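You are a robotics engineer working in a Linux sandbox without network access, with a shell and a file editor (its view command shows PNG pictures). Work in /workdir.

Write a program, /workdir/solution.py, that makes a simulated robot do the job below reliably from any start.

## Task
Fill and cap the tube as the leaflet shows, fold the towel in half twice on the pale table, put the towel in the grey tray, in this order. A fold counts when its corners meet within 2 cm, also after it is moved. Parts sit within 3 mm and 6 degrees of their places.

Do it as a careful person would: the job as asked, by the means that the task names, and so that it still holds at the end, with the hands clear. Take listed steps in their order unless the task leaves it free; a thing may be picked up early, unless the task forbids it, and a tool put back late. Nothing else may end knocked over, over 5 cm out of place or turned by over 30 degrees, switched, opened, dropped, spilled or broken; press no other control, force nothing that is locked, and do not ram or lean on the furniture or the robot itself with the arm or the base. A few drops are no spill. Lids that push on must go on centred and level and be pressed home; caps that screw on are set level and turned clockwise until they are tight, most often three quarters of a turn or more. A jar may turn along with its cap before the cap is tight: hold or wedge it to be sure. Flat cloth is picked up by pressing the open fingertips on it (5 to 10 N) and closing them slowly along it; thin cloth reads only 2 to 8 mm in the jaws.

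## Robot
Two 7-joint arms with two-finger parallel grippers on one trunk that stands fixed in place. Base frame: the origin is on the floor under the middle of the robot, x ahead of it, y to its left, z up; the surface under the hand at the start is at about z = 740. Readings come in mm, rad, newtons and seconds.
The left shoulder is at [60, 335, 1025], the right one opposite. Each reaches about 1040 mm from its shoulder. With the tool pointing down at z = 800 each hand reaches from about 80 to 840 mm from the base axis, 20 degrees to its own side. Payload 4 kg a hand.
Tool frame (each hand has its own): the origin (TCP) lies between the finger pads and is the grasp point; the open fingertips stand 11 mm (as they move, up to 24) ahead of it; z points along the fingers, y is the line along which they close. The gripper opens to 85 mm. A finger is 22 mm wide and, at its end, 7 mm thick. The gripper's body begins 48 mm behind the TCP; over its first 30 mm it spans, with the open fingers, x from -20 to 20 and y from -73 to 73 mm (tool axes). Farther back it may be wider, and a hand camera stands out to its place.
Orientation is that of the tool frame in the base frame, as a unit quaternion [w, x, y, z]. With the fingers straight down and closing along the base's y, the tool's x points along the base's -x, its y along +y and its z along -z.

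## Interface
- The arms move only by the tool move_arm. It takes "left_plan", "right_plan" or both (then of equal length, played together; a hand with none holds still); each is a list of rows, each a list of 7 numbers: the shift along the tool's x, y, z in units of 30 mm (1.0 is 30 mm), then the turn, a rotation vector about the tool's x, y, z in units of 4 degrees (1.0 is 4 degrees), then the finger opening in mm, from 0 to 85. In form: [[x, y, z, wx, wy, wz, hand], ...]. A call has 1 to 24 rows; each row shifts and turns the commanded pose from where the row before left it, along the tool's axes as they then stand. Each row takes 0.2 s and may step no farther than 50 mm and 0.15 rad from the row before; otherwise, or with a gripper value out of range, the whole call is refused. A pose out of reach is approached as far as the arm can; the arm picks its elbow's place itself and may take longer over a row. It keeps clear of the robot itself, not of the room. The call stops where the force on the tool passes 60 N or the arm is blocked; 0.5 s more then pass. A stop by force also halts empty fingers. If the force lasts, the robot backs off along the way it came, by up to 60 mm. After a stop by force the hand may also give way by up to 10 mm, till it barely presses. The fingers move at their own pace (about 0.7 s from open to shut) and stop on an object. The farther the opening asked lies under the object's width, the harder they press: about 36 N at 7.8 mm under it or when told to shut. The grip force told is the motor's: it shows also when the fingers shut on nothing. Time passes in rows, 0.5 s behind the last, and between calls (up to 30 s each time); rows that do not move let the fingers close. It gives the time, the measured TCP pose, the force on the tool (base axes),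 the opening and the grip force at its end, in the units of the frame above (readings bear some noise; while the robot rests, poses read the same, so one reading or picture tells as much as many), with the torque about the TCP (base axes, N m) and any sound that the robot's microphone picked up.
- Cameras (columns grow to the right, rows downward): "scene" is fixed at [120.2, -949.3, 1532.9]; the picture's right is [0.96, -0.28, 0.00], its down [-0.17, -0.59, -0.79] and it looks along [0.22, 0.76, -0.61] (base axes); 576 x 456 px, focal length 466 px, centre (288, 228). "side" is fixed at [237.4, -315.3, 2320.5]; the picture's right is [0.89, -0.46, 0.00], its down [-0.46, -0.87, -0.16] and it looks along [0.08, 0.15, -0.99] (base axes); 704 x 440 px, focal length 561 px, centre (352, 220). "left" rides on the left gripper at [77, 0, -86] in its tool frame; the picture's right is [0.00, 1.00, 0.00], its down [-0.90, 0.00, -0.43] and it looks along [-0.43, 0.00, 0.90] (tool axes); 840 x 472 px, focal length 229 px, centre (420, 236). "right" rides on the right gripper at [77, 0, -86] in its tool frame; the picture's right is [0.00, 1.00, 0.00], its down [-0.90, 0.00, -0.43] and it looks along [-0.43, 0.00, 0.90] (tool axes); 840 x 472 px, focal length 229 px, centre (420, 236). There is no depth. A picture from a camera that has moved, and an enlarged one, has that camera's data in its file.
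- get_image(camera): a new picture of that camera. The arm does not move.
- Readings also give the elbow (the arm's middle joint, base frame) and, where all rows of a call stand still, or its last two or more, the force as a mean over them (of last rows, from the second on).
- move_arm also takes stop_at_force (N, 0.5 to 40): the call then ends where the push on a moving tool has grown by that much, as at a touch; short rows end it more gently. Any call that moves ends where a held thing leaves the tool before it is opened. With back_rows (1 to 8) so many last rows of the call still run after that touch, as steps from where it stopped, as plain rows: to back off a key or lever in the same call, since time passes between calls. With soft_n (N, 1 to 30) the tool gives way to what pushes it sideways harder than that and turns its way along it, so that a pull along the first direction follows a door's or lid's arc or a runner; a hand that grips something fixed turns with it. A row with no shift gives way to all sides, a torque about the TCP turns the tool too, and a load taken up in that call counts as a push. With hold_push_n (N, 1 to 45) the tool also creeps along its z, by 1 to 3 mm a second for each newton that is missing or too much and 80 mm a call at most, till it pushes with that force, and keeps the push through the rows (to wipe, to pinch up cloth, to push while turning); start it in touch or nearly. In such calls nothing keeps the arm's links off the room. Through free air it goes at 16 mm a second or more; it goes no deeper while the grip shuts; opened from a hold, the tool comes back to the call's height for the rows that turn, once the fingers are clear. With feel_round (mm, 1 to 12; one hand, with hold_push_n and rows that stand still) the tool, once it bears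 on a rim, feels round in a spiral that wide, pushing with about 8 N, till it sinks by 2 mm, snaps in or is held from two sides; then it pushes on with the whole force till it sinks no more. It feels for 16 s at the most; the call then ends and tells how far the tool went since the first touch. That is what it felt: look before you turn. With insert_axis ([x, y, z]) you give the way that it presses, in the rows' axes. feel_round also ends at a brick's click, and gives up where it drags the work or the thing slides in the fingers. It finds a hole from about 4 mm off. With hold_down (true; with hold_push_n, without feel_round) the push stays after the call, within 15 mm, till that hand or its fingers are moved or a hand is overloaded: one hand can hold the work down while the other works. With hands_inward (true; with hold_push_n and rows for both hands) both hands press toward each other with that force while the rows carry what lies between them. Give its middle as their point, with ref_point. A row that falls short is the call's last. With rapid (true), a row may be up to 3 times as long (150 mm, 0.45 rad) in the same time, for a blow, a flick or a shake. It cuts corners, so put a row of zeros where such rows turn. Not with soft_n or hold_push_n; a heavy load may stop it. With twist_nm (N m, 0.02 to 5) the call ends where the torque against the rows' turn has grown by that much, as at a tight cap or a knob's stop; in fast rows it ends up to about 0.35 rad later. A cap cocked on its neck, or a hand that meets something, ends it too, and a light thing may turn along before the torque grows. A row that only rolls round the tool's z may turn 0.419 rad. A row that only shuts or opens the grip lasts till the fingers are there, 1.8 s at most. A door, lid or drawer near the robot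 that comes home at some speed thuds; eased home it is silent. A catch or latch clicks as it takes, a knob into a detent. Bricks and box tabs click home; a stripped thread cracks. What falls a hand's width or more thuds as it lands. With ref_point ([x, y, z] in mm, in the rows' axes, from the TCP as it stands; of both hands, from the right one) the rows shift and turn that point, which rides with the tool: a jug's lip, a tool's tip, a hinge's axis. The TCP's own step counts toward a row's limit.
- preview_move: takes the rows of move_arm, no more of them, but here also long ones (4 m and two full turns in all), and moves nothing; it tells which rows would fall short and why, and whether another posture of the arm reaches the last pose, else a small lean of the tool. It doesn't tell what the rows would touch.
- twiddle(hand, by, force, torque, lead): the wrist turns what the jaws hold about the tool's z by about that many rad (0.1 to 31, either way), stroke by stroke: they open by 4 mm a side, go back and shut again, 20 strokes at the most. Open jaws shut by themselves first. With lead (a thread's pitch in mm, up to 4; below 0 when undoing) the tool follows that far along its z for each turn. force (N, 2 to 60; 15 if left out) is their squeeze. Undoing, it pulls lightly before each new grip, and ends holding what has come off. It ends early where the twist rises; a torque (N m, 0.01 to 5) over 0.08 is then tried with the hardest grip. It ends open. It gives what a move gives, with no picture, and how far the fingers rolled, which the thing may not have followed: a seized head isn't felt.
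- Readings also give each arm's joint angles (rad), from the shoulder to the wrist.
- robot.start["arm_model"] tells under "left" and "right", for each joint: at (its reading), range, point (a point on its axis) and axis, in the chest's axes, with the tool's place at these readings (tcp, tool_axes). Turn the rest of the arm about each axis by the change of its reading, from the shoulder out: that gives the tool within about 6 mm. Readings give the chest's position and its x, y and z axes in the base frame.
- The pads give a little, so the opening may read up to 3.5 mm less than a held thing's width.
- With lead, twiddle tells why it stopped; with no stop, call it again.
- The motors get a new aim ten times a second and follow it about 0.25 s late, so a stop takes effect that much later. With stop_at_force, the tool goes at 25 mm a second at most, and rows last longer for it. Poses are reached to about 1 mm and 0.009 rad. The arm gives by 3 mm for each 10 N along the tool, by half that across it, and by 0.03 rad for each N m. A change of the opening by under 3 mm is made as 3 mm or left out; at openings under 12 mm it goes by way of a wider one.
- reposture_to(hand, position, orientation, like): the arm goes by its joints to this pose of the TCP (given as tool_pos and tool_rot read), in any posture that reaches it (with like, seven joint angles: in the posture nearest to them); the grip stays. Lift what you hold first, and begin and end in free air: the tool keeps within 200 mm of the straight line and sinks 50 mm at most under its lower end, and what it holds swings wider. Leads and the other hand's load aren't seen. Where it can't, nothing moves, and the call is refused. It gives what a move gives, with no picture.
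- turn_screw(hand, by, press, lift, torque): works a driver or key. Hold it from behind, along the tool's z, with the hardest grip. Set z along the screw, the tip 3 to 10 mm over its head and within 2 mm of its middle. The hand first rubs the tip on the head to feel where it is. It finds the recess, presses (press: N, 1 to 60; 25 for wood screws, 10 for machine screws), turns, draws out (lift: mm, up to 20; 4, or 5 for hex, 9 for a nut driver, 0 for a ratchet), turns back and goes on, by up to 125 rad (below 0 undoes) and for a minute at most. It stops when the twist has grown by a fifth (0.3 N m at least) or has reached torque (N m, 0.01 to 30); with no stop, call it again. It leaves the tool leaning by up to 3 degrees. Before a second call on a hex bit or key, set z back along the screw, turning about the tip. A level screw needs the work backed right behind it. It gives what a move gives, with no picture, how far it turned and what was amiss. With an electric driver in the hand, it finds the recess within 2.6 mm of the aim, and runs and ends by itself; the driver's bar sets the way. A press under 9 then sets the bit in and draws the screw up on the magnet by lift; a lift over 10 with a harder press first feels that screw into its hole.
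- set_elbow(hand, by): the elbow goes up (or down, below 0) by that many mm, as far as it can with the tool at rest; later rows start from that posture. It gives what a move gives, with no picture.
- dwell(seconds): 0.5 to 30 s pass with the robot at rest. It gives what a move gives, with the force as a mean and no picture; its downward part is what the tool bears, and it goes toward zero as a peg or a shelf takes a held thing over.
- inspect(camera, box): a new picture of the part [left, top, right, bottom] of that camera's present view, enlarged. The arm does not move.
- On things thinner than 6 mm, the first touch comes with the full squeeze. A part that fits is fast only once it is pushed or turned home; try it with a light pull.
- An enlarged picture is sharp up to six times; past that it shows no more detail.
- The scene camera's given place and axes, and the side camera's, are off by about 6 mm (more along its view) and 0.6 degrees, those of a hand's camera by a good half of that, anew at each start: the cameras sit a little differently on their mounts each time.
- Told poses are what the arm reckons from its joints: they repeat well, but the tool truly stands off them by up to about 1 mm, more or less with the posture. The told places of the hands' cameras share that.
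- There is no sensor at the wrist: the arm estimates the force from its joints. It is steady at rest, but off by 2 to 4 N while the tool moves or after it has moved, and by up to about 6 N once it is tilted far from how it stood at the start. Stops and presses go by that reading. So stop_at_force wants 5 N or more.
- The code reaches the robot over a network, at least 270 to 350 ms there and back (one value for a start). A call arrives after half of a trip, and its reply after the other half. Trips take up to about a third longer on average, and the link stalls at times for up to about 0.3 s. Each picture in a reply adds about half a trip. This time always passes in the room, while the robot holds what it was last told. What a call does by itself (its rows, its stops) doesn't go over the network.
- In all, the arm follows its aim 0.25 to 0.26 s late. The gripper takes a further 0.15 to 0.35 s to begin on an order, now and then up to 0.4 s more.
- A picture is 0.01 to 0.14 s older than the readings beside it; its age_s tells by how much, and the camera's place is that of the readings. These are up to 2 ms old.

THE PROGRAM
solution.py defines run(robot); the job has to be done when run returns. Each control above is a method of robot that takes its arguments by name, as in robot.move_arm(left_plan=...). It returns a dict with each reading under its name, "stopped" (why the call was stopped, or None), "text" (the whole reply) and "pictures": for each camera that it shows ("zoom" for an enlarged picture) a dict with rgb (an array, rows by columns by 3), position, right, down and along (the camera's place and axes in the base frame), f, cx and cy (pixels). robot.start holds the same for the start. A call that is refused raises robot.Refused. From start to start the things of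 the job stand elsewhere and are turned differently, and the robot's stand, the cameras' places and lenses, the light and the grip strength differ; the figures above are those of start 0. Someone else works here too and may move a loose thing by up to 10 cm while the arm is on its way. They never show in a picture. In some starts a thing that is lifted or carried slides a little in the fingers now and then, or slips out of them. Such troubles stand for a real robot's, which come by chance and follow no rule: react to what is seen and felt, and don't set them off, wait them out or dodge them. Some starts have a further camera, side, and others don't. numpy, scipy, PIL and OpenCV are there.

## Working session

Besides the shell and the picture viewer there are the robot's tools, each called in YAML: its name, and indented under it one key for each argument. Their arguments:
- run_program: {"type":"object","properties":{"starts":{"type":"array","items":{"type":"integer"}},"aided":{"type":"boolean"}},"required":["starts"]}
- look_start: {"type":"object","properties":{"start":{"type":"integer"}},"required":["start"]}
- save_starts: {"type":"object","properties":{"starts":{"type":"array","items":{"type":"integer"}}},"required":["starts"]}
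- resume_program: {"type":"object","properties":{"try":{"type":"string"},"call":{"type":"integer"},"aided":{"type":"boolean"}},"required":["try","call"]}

Start 0 reads:
time_s: 0.0
left_tool_pos: [422.5, 182.3, 1111.5]
left_tool_rot: [0.001, 0.001, 1.0, 0.003]
left_force: [0.2, 0.2, 0.1]
left_ft_torque: [-0.06, 0.02, 0.03]
left_grip_width: 85.2
left_gripper_force: 0.0
left_joint angles: [0.012, 0.218, -0.485, 1.428, 0.106, 1.52, 2.651]
left_elbow: [148.0, 335.0, 1436.0]
right_tool_pos: [421.5, -183.9, 1120.0]
right_tool_rot: [0.0, 0.0, 1.0, 0.0]
right_force: [-0.2, 0.2, 0.0]
right_ft_torque: [-0.02, -0.03, 0.0]
right_grip_width: 85.2
right_gripper_force: 0.0
right_joint angles: [-0.229, 0.265, -0.822, 1.4, 0.194, 1.559, 2.564]
right_elbow: [162.2, -360.9, 1432.2]
chest position: [-0.0, 0.0, 1024.9]
chest axes: [[1.0, 0.0004, 0.0], [-0.0004, 1.0, 0.0], [0.0, 0.0, 1.0]]
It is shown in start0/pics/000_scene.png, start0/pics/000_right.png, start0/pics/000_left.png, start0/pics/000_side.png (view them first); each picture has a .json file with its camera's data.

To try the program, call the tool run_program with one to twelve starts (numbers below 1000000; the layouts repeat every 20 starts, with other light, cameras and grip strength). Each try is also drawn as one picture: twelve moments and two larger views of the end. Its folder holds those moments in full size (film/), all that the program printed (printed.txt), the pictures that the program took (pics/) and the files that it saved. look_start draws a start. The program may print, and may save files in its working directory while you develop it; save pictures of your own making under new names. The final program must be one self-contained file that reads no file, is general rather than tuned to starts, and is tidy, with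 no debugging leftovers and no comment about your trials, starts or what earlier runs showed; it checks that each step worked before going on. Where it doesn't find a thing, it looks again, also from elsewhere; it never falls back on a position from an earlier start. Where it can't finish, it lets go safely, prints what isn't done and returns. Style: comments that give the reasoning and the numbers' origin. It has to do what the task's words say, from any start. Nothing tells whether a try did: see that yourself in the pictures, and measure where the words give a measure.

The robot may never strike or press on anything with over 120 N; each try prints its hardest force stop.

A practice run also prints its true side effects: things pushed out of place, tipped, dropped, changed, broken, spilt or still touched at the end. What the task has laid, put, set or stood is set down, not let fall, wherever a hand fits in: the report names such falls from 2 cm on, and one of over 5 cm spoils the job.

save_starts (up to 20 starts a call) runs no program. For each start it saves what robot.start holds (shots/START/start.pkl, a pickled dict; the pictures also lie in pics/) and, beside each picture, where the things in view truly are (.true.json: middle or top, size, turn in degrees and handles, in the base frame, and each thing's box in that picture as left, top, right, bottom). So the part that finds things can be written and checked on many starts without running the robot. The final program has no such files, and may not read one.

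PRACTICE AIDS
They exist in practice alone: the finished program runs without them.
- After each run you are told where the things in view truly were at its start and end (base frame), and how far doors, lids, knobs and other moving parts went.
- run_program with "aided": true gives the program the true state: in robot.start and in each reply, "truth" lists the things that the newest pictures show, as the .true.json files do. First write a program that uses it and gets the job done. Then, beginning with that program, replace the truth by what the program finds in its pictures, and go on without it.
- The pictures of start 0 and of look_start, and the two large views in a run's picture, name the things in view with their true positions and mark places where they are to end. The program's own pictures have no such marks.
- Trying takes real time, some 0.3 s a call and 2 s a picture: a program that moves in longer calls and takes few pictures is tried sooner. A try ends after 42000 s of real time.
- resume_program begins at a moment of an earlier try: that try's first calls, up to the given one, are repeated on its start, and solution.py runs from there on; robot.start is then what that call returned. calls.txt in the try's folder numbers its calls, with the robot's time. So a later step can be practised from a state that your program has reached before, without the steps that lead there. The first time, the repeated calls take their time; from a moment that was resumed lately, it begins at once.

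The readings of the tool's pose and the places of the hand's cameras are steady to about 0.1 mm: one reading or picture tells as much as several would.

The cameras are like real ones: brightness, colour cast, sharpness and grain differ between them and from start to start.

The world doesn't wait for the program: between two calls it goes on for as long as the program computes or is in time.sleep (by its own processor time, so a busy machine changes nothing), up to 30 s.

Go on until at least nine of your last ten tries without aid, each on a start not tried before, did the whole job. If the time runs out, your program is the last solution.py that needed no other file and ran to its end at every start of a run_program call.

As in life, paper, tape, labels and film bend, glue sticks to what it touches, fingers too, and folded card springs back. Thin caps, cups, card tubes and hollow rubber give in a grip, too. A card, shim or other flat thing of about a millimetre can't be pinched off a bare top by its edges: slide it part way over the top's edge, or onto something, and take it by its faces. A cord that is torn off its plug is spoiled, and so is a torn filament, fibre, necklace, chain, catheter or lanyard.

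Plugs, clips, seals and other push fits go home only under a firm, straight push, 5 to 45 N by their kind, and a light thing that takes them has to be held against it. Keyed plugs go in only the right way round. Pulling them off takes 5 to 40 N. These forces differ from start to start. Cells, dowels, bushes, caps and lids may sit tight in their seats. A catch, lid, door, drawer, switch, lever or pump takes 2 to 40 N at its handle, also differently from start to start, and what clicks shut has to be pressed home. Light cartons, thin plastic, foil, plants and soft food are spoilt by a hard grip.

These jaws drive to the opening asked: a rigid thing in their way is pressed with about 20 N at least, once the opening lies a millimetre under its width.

```bash
cd /workdir; ls -laR . | head -50; nproc; free -g; python3 -V; cat start0/pics/*.json
```

```text
.:
total 16
drwxr-xr-x  4 agent agent 4096 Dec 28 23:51 .
drwxr-xr-x 22 root  root  4096 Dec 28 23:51 ..
drwxr-xr-x  2 agent agent 4096 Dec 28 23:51 pics
drwxr-xr-x  3 agent agent 4096 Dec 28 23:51 start0

./pics:
total 8
drwxr-xr-x 2 agent agent 4096 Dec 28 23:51 .
drwxr-xr-x 4 agent agent 4096 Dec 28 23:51 ..

./start0:
total 12
drwxr-xr-x 3 agent agent 4096 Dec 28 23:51 .
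drwxr-xr-x 4 agent agent 4096 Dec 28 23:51 ..
drwxr-xr-x 2 agent agent 4096 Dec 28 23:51 pics

./start0/pics:
total 2000
drwxr-xr-x 2 agent agent   4096 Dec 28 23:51 .
drwxr-xr-x 3 agent agent   4096 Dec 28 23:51 ..
-rw-r--r-- 1 agent agent    193 Jan  1  1970 000_left.json
-rw-r--r-- 1 agent agent 517911 Jan  1  1970 000_left.png
-rw-r--r-- 1 agent agent    195 Jan  1  1970 000_right.json
-rw-r--r-- 1 agent agent 537459 Jan  1  1970 000_right.png
-rw-r--r-- 1 agent agent    195 Jan  1  1970 000_scene.json
-rw-r--r-- 1 agent agent 423458 Jan  1  1970 000_scene.png
-rw-r--r-- 1 agent agent    197 Jan  1  1970 000_side.json
-rw-r--r-- 1 agent agent 533563 Jan  1  1970 000_side.png
2
               total        used        free      shared  buff/cache   available
Mem:               3           0           3           0           0           3
Swap:              0           0           0
Python 3.13.15
{"position": [345.2, 181.3, 1198.7], "right": [0.0014, 1.0, 0.0035], "down": [0.9022, -0.0027, 0.4312], "along": [0.4312, 0.0025, -0.9022], "f": 228.8, "cx": 420.0, "cy": 236.0, "age_s": 0.079}{"position": [345.1, -184.0, 1206.2], "right": [-0.0006, 1.0, -0.0011], "down": [0.9029, 0.001, 0.4297], "along": [0.4297, -0.0007, -0.9029], "f": 228.8, "cx": 420.0, "cy": 236.0, "age_s": 0.076}{"position": [120.2, -949.3, 1532.9], "right": [0.9592, -0.2828, 0.0], "down": [-0.173, -0.5868, -0.791], "along": [0.2237, 0.7587, -0.6118], "f": 466.0, "cx": 288.0, "cy": 228.0, "age_s": 0.091}{"position": [237.4, -315.3, 2320.5], "right": [0.8867, -0.4624, 0.0], "down": [-0.4561, -0.8745, -0.1648], "along": [0.0762, 0.1461, -0.9863], "f": 561.4, "cx": 352.0, "cy": 220.0, "age_s": 0.084}
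```

View /workdir/start0/pics/000_scene.png

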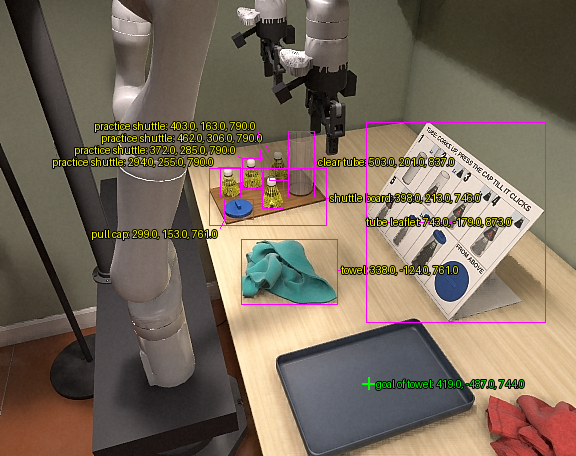

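View /workdir/start0/pics/000_right.png

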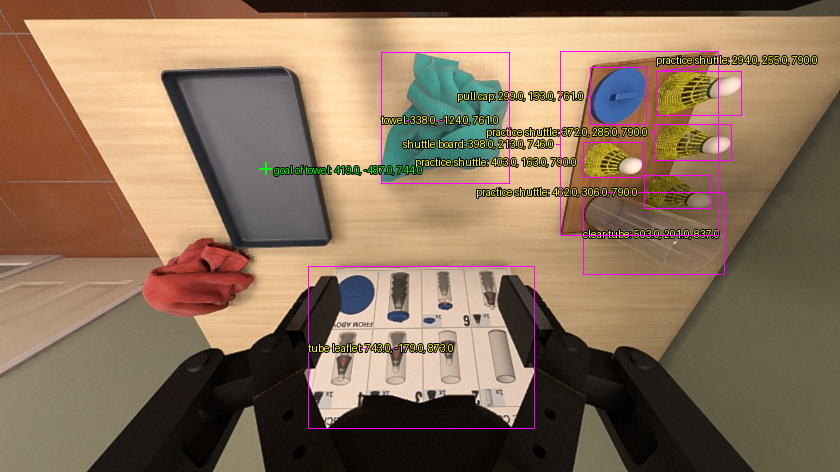

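View /workdir/start0/pics/000_left.png

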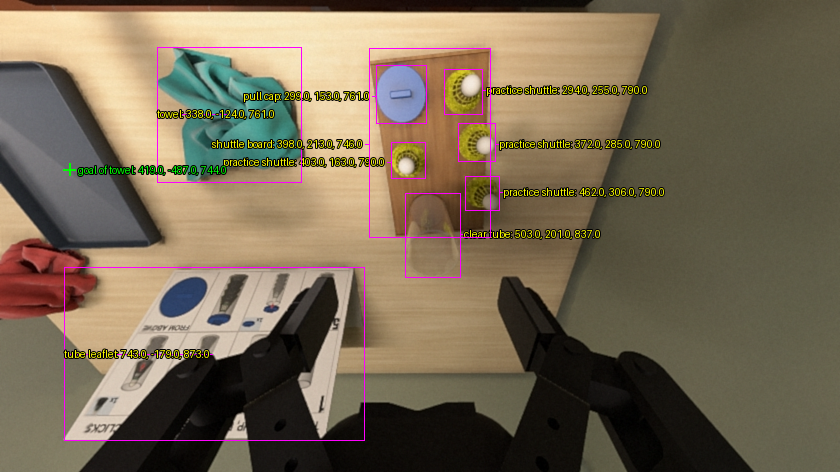

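View /workdir/start0/pics/000_side.png

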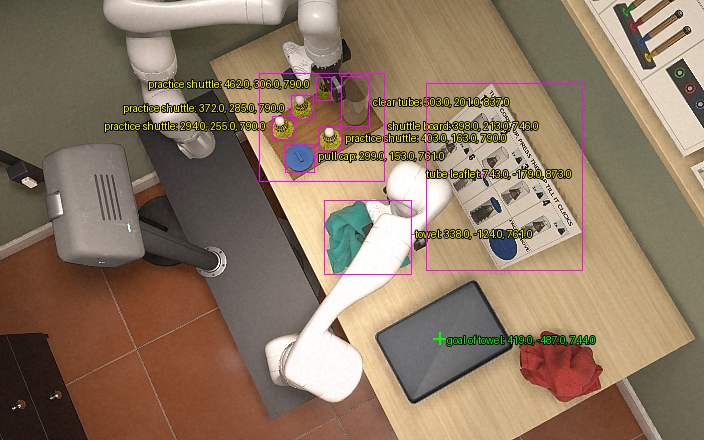

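save_starts:
  starts: [0,1,2,3,4,5,6,7,8,9,10,11,12,13,14,15,16,17,18,19]

```text
shots/0: start.pkl, pics/000_scene.true.json, pics/000_right.true.json, pics/000_left.true.json, pics/000_side.true.json
shots/1: start.pkl, pics/000_scene.true.json, pics/000_right.true.json, pics/000_left.true.json, pics/000_side.true.json
shots/2: start.pkl, pics/000_scene.true.json, pics/000_right.true.json, pics/000_left.true.json, pics/000_side.true.json
shots/3: start.pkl, pics/000_scene.true.json, pics/000_right.true.json, pics/000_left.true.json, pics/000_side.true.json
shots/4: start.pkl, pics/000_scene.true.json, pics/000_right.true.json, pics/000_left.true.json, pics/000_side.true.json
shots/5: start.pkl, pics/000_scene.true.json, pics/000_right.true.json, pics/000_left.true.json, pics/000_side.true.json
shots/6: start.pkl, pics/000_scene.true.json, pics/000_right.true.json, pics/000_left.true.json, pics/000_side.true.json
shots/7: start.pkl, pics/000_scene.true.json, pics/000_right.true.json, pics/000_left.true.json, pics/000_side.true.json
shots/8: start.pkl, pics/000_scene.true.json, pics/000_right.true.json, pics/000_left.true.json, pics/000_side.true.json
shots/9: start.pkl, pics/000_scene.true.json, pics/000_right.true.json, pics/000_left.true.json, pics/000_side.true.json
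shots/10: start.pkl, pics/000_scene.true.json, pics/000_right.true.json, pics/000_left.true.json, pics/000_side.true.json
shots/11: start.pkl, pics/000_scene.true.json, pics/000_right.true.json, pics/000_left.true.json, pics/000_side.true.json
shots/12: start.pkl, pics/000_scene.true.json, pics/000_right.true.json, pics/000_left.true.json, pics/000_side.true.json
shots/13: start.pkl, pics/000_scene.true.json, pics/000_right.true.json, pics/000_left.true.json, pics/000_side.true.json
shots/14: start.pkl, pics/000_scene.true.json, pics/000_right.true.json, pics/000_left.true.json, pics/000_side.true.json
shots/15: start.pkl, pics/000_scene.true.json, pics/000_right.true.json, pics/000_left.true.json, pics/000_side.true.json
shots/16: start.pkl, pics/000_scene.true.json, pics/000_right.true.json, pics/000_left.true.json, pics/000_side.true.json
shots/17: start.pkl, pics/000_scene.true.json, pics/000_right.true.json, pics/000_left.true.json, pics/000_side.true.json
shots/18: start.pkl, pics/000_scene.true.json, pics/000_right.true.json, pics/000_left.true.json, pics/000_side.true.json
shots/19: start.pkl, pics/000_scene.true.json, pics/000_right.true.json, pics/000_left.true.json, pics/000_side.true.json
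```

```bash
cd /workdir; ls shots/0 shots/0/pics; cat shots/0/pics/000_right.true.json; echo; python3 -c "
import pickle
s=pickle.load(open('shots/0/start.pkl','rb'))
for k,v in s.items():
    if k=='pictures':
        for c,p in v.items(): print(c,{kk:(vv if kk!='rgb' else vv.shape) for kk,vv in p.items()})
    else: print(k,v)
"; pip list 2>/dev/null
```

```text
shots/0:
pics
start.pkl

shots/0/pics:
000_left.json
000_left.png
000_left.true.json
000_right.json
000_right.png
000_right.true.json
000_scene.json
000_scene.png
000_scene.true.json
000_side.json
000_side.png
000_side.true.json
{"time_s": 0.0, "things": [{"name": "clear tube", "centre": [503.0, 201.0, 837.0], "size": [75.0, 75.0, 179.0], "yaw": -99.0, "tilt": 0, "foot_top_z": [748.0, 927.0], "box": [583, 192, 724, 274]}, {"name": "practice shuttle", "centre": [294.0, 255.0, 790.0], "size": [63.0, 60.0, 85.0], "yaw": 95.0, "tilt": 0, "foot_top_z": [748.0, 833.0], "box": [656, 71, 741, 115]}, {"name": "practice shuttle", "centre": [372.0, 285.0, 790.0], "size": [63.0, 60.0, 85.0], "yaw": -165.0, "tilt": 0, "foot_top_z": [748.0, 833.0], "box": [654, 124, 731, 160]}, {"name": "practice shuttle", "centre": [462.0, 306.0, 790.0], "size": [63.0, 60.0, 85.0], "yaw": -138.0, "tilt": 0, "foot_top_z": [748.0, 833.0], "box": [644, 175, 711, 208]}, {"name": "practice shuttle", "centre": [403.0, 163.0, 790.0], "size": [63.0, 60.0, 85.0], "yaw": 95.0, "tilt": 0, "foot_top_z": [748.0, 833.0], "box": [583, 142, 642, 177]}, {"name": "pull cap", "centre": [299.0, 153.0, 761.0], "size": [82.0, 82.0, 27.0], "yaw": 95.0, "tilt": 0, "foot_top_z": [748.0, 775.0], "box": [590, 67, 646, 124]}, {"name": "towel", "centre": [338.0, -124.0, 761.0], "corners": [[274.0, -55.0, 752.0], [237.0, -187.0, 753.0], [440.0, -260.0, 754.0], [388.0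, -33.0, 751.0]], "top_z": 800.0, "own_corners": [[247.0, -118.0, 743.0], [323.0, -68.0, 743.0], [306.0, -39.0, 774.0], [440.0, -260.0, 754.0]], "lies_open": 0.25, "box": [381, 52, 509, 183]}, {"name": "pale table", "top": [615.0, -125.0, 740.0], "size": [1330.0, 830.0], "yaw": -90.0}, {"name": "grey tray", "top": [419.0, -487.0, 744.0], "size": [200.0, 310.0], "yaw": 91.0}, {"name": "shuttle board", "centre": [398.0, 213.0, 746.0], "size": [190.0, 310.0, 12.0], "yaw": -85.0, "tilt": 0, "foot_top_z": [740.0, 752.0], "box": [560, 51, 718, 235]}, {"name": "tube leaflet", "centre": [743.0, -179.0, 873.0], "size": [420.0, 193.0, 265.0], "yaw": -89.0, "tilt": 0, "foot_top_z": [740.0, 1005.0], "box": [308, 266, 534, 428]}]}
stopped None
text time_s: 0.0
left_tool_pos: [422.5, 182.3, 1111.5]
left_tool_rot: [0.001, 0.001, 1.0, 0.003]
left_force: [0.2, 0.2, 0.1]
left_ft_torque: [-0.06, 0.02, 0.03]
left_grip_width: 85.2
left_gripper_force: 0.0
left_joint angles: [0.012, 0.218, -0.485, 1.428, 0.106, 1.52, 2.651]
left_elbow: [148.0, 335.0, 1436.0]
right_tool_pos: [421.5, -183.9, 1120.0]
right_tool_rot: [0.0, 0.0, 1.0, 0.0]
right_force: [-0.2, 0.2, 0.0]
right_ft_torque: [-0.02, -0.03, 0.0]
right_grip_width: 85.2
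right_gripper_force: 0.0
right_joint angles: [-0.229, 0.265, -0.822, 1.4, 0.194, 1.559, 2.564]
right_elbow: [162.2, -360.9, 1432.2]
chest position: [-0.0, 0.0, 1024.9]
chest axes: [[1.0, 0.0004, 0.0], [-0.0004, 1.0, 0.0], [0.0, 0.0, 1.0]]
time_s 0.0
left_tool_pos [422.5, 182.3, 1111.5]
left_tool_rot [0.001, 0.001, 1.0, 0.003]
left_force [0.2, 0.2, 0.1]
left_ft_torque [-0.06, 0.02, 0.03]
left_grip_width 85.2
left_gripper_force 0.0
left_joint angles [0.012, 0.218, -0.485, 1.428, 0.106, 1.52, 2.651]
left_elbow [148.0, 335.0, 1436.0]
right_tool_pos [421.5, -183.9, 1120.0]
right_tool_rot [0.0, 0.0, 1.0, 0.0]
right_force [-0.2, 0.2, 0.0]
right_ft_torque [-0.02, -0.03, 0.0]
right_grip_width 85.2
right_gripper_force 0.0
right_joint angles [-0.229, 0.265, -0.822, 1.4, 0.194, 1.559, 2.564]
right_elbow [162.2, -360.9, 1432.2]
chest position [-0.0, 0.0, 1024.9]
chest axes [[1.0, 0.0004, 0.0], [-0.0004, 1.0, 0.0], [0.0, 0.0, 1.0]]
scene {'position': array([ 120.2, -949.3, 1532.9]), 'right': array([ 0.9592, -0.2828,  0.    ]), 'down': array([-0.173 , -0.5868, -0.791 ]), 'along': array([ 0.2237,  0.7587, -0.6118]), 'f': 466.0, 'cx': 288.0, 'cy': 228.0, 'age_s': 0.091, 'rgb': (456, 576, 3)}
right {'position': array([ 345.1, -184. , 1206.2]), 'right': array([-6.0e-04,  1.0e+00, -1.1e-03]), 'down': array([0.9029, 0.001 , 0.4297]), 'along': array([ 4.297e-01, -7.000e-04, -9.029e-01]), 'f': 228.8, 'cx': 420.0, 'cy': 236.0, 'age_s': 0.076, 'rgb': (472, 840, 3)}
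left {'position': array([ 345.2,  181.3, 1198.7]), 'right': array([0.0014, 1.    , 0.0035]), 'down': array([ 0.9022, -0.0027,  0.4312]), 'along': array([ 0.4312,  0.0025, -0.9022]), 'f': 228.8, 'cx': 420.0, 'cy': 236.0, 'age_s': 0.079, 'rgb': (472, 840, 3)}
side {'position': array([ 237.4, -315.3, 2320.5]), 'right': array([ 0.8867, -0.4624,  0.    ]), 'down': array([-0.4561, -0.8745, -0.1648]), 'along': array([ 0.0762,  0.1461, -0.9863]), 'f': 561.4, 'cx': 352.0, 'cy': 220.0, 'age_s': 0.084, 'rgb': (440, 704, 3)}
arm_model {'left': {'at': [0.01222, 0.21852, -0.4845, 1.42768, 0.10629, 1.52088, 2.65081], 'range': [[-3.05433, 3.05433], [-2.19911, 2.19911], [-3.05433, 3.05433], [0.03491, 2.53073], [-3.05433, 3.05433], [-2.04204, 2.04204], [-3.05433, 3.05433]], 'point': [[60.0, 330.0, -128.4], [60.1, 335.4, 0.0], [105.7, 341.2, 205.4], [148.3, 335.0, 411.4], [328.8, 231.1, 401.5], [422.0, 180.9, 396.1], [422.2, 181.6, 228.7]], 'axis': [[0.0, 0.0, -1.0], [0.0122, 0.9999, 0.0], [0.2167, -0.0027, 0.9762], [0.4656, 0.8792, -0.101], [0.8802, -0.4719, -0.0506], [0.4727, 0.8812, 0.005], [0.0018, 0.0048, -1.0]], 'slides': [False, False, False, False, False, False, False], 'tcp': [422.5, 182.2, 86.6], 'tool_axes': [[-1.0, 0.0016, -0.0018], [0.0016, 1.0, 0.0048], [0.0018, 0.0048, -1.0]]}, 'right': {'at': [-0.22951, 0.26581, -0.8224, 1.4001, 0.19373, 1.55823, 2.56441], 'range': [[-3.05433, 3.05433], [-2.19911, 2.19911], [-3.05433, 3.05433], [0.03491, 2.53073], [-3.05433, 3.05433], [-2.04204, 2.04204], [-3.05433, 3.05433]], 'point': [[60.0, -330.0, -128.4], [58.8, -335.2, 0.0], [111.1, -354.0, 203.0], [161.5, -361.3, 407.2], [332.8, -242.3, 405.9], [421.4, -184.3, 404.6], [421.4, -184.2, 237.1]], 'axis': [[0.0, 0.0, 1.0], [0.2275, 0.9738, 0.0], [-0.2558, 0.0597, -0.9649], [-0.5337, 0.8235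, 0.1925], [-0.8378, -0.5459, 0.0122], [-0.5459, 0.8378, -0.0001], [-0.0004, -0.0001, 1.0]], 'slides': [False, False, False, False, False, False, False], 'tcp': [421.4, -184.2, 95.1], 'tool_axes': [[-1.0, -0.0003, -0.0004], [-0.0003, 1.0, 0.0001], [0.0004, 0.0001, -1.0]]}}
```

```bash
cd /workdir; mkdir -p view; python3 -c "
import pickle, numpy as np
from PIL import Image, ImageDraw
for cam,(cols,per) in {'scene':(3,9),'right':(2,8)}.items():
  ims=[]
  for i in range(20):
    s=pickle.load(open(f'shots/{i}/start.pkl','rb'))
    im=Image.fromarray(s['pictures'][cam]['rgb']); ImageDraw.Draw(im).text((5,5),str(i),fill=(255,255,0),font_size=24)
    ims.append(im)
  for k in range(0,20,per):
    sub=ims[k:k+per]; w,h=sub[0].size
    M=Image.new('RGB',(w*cols,h*((len(sub)+cols-1)//cols)))
    for j,im in enumerate(sub): M.paste(im,((j%cols)*w,(j//cols)*h))
    M.save(f'view/{cam}_{k}.png')
"; ls view
```

```text
right_0.png
right_16.png
right_8.png
scene_0.png
scene_18.png
scene_9.png
```

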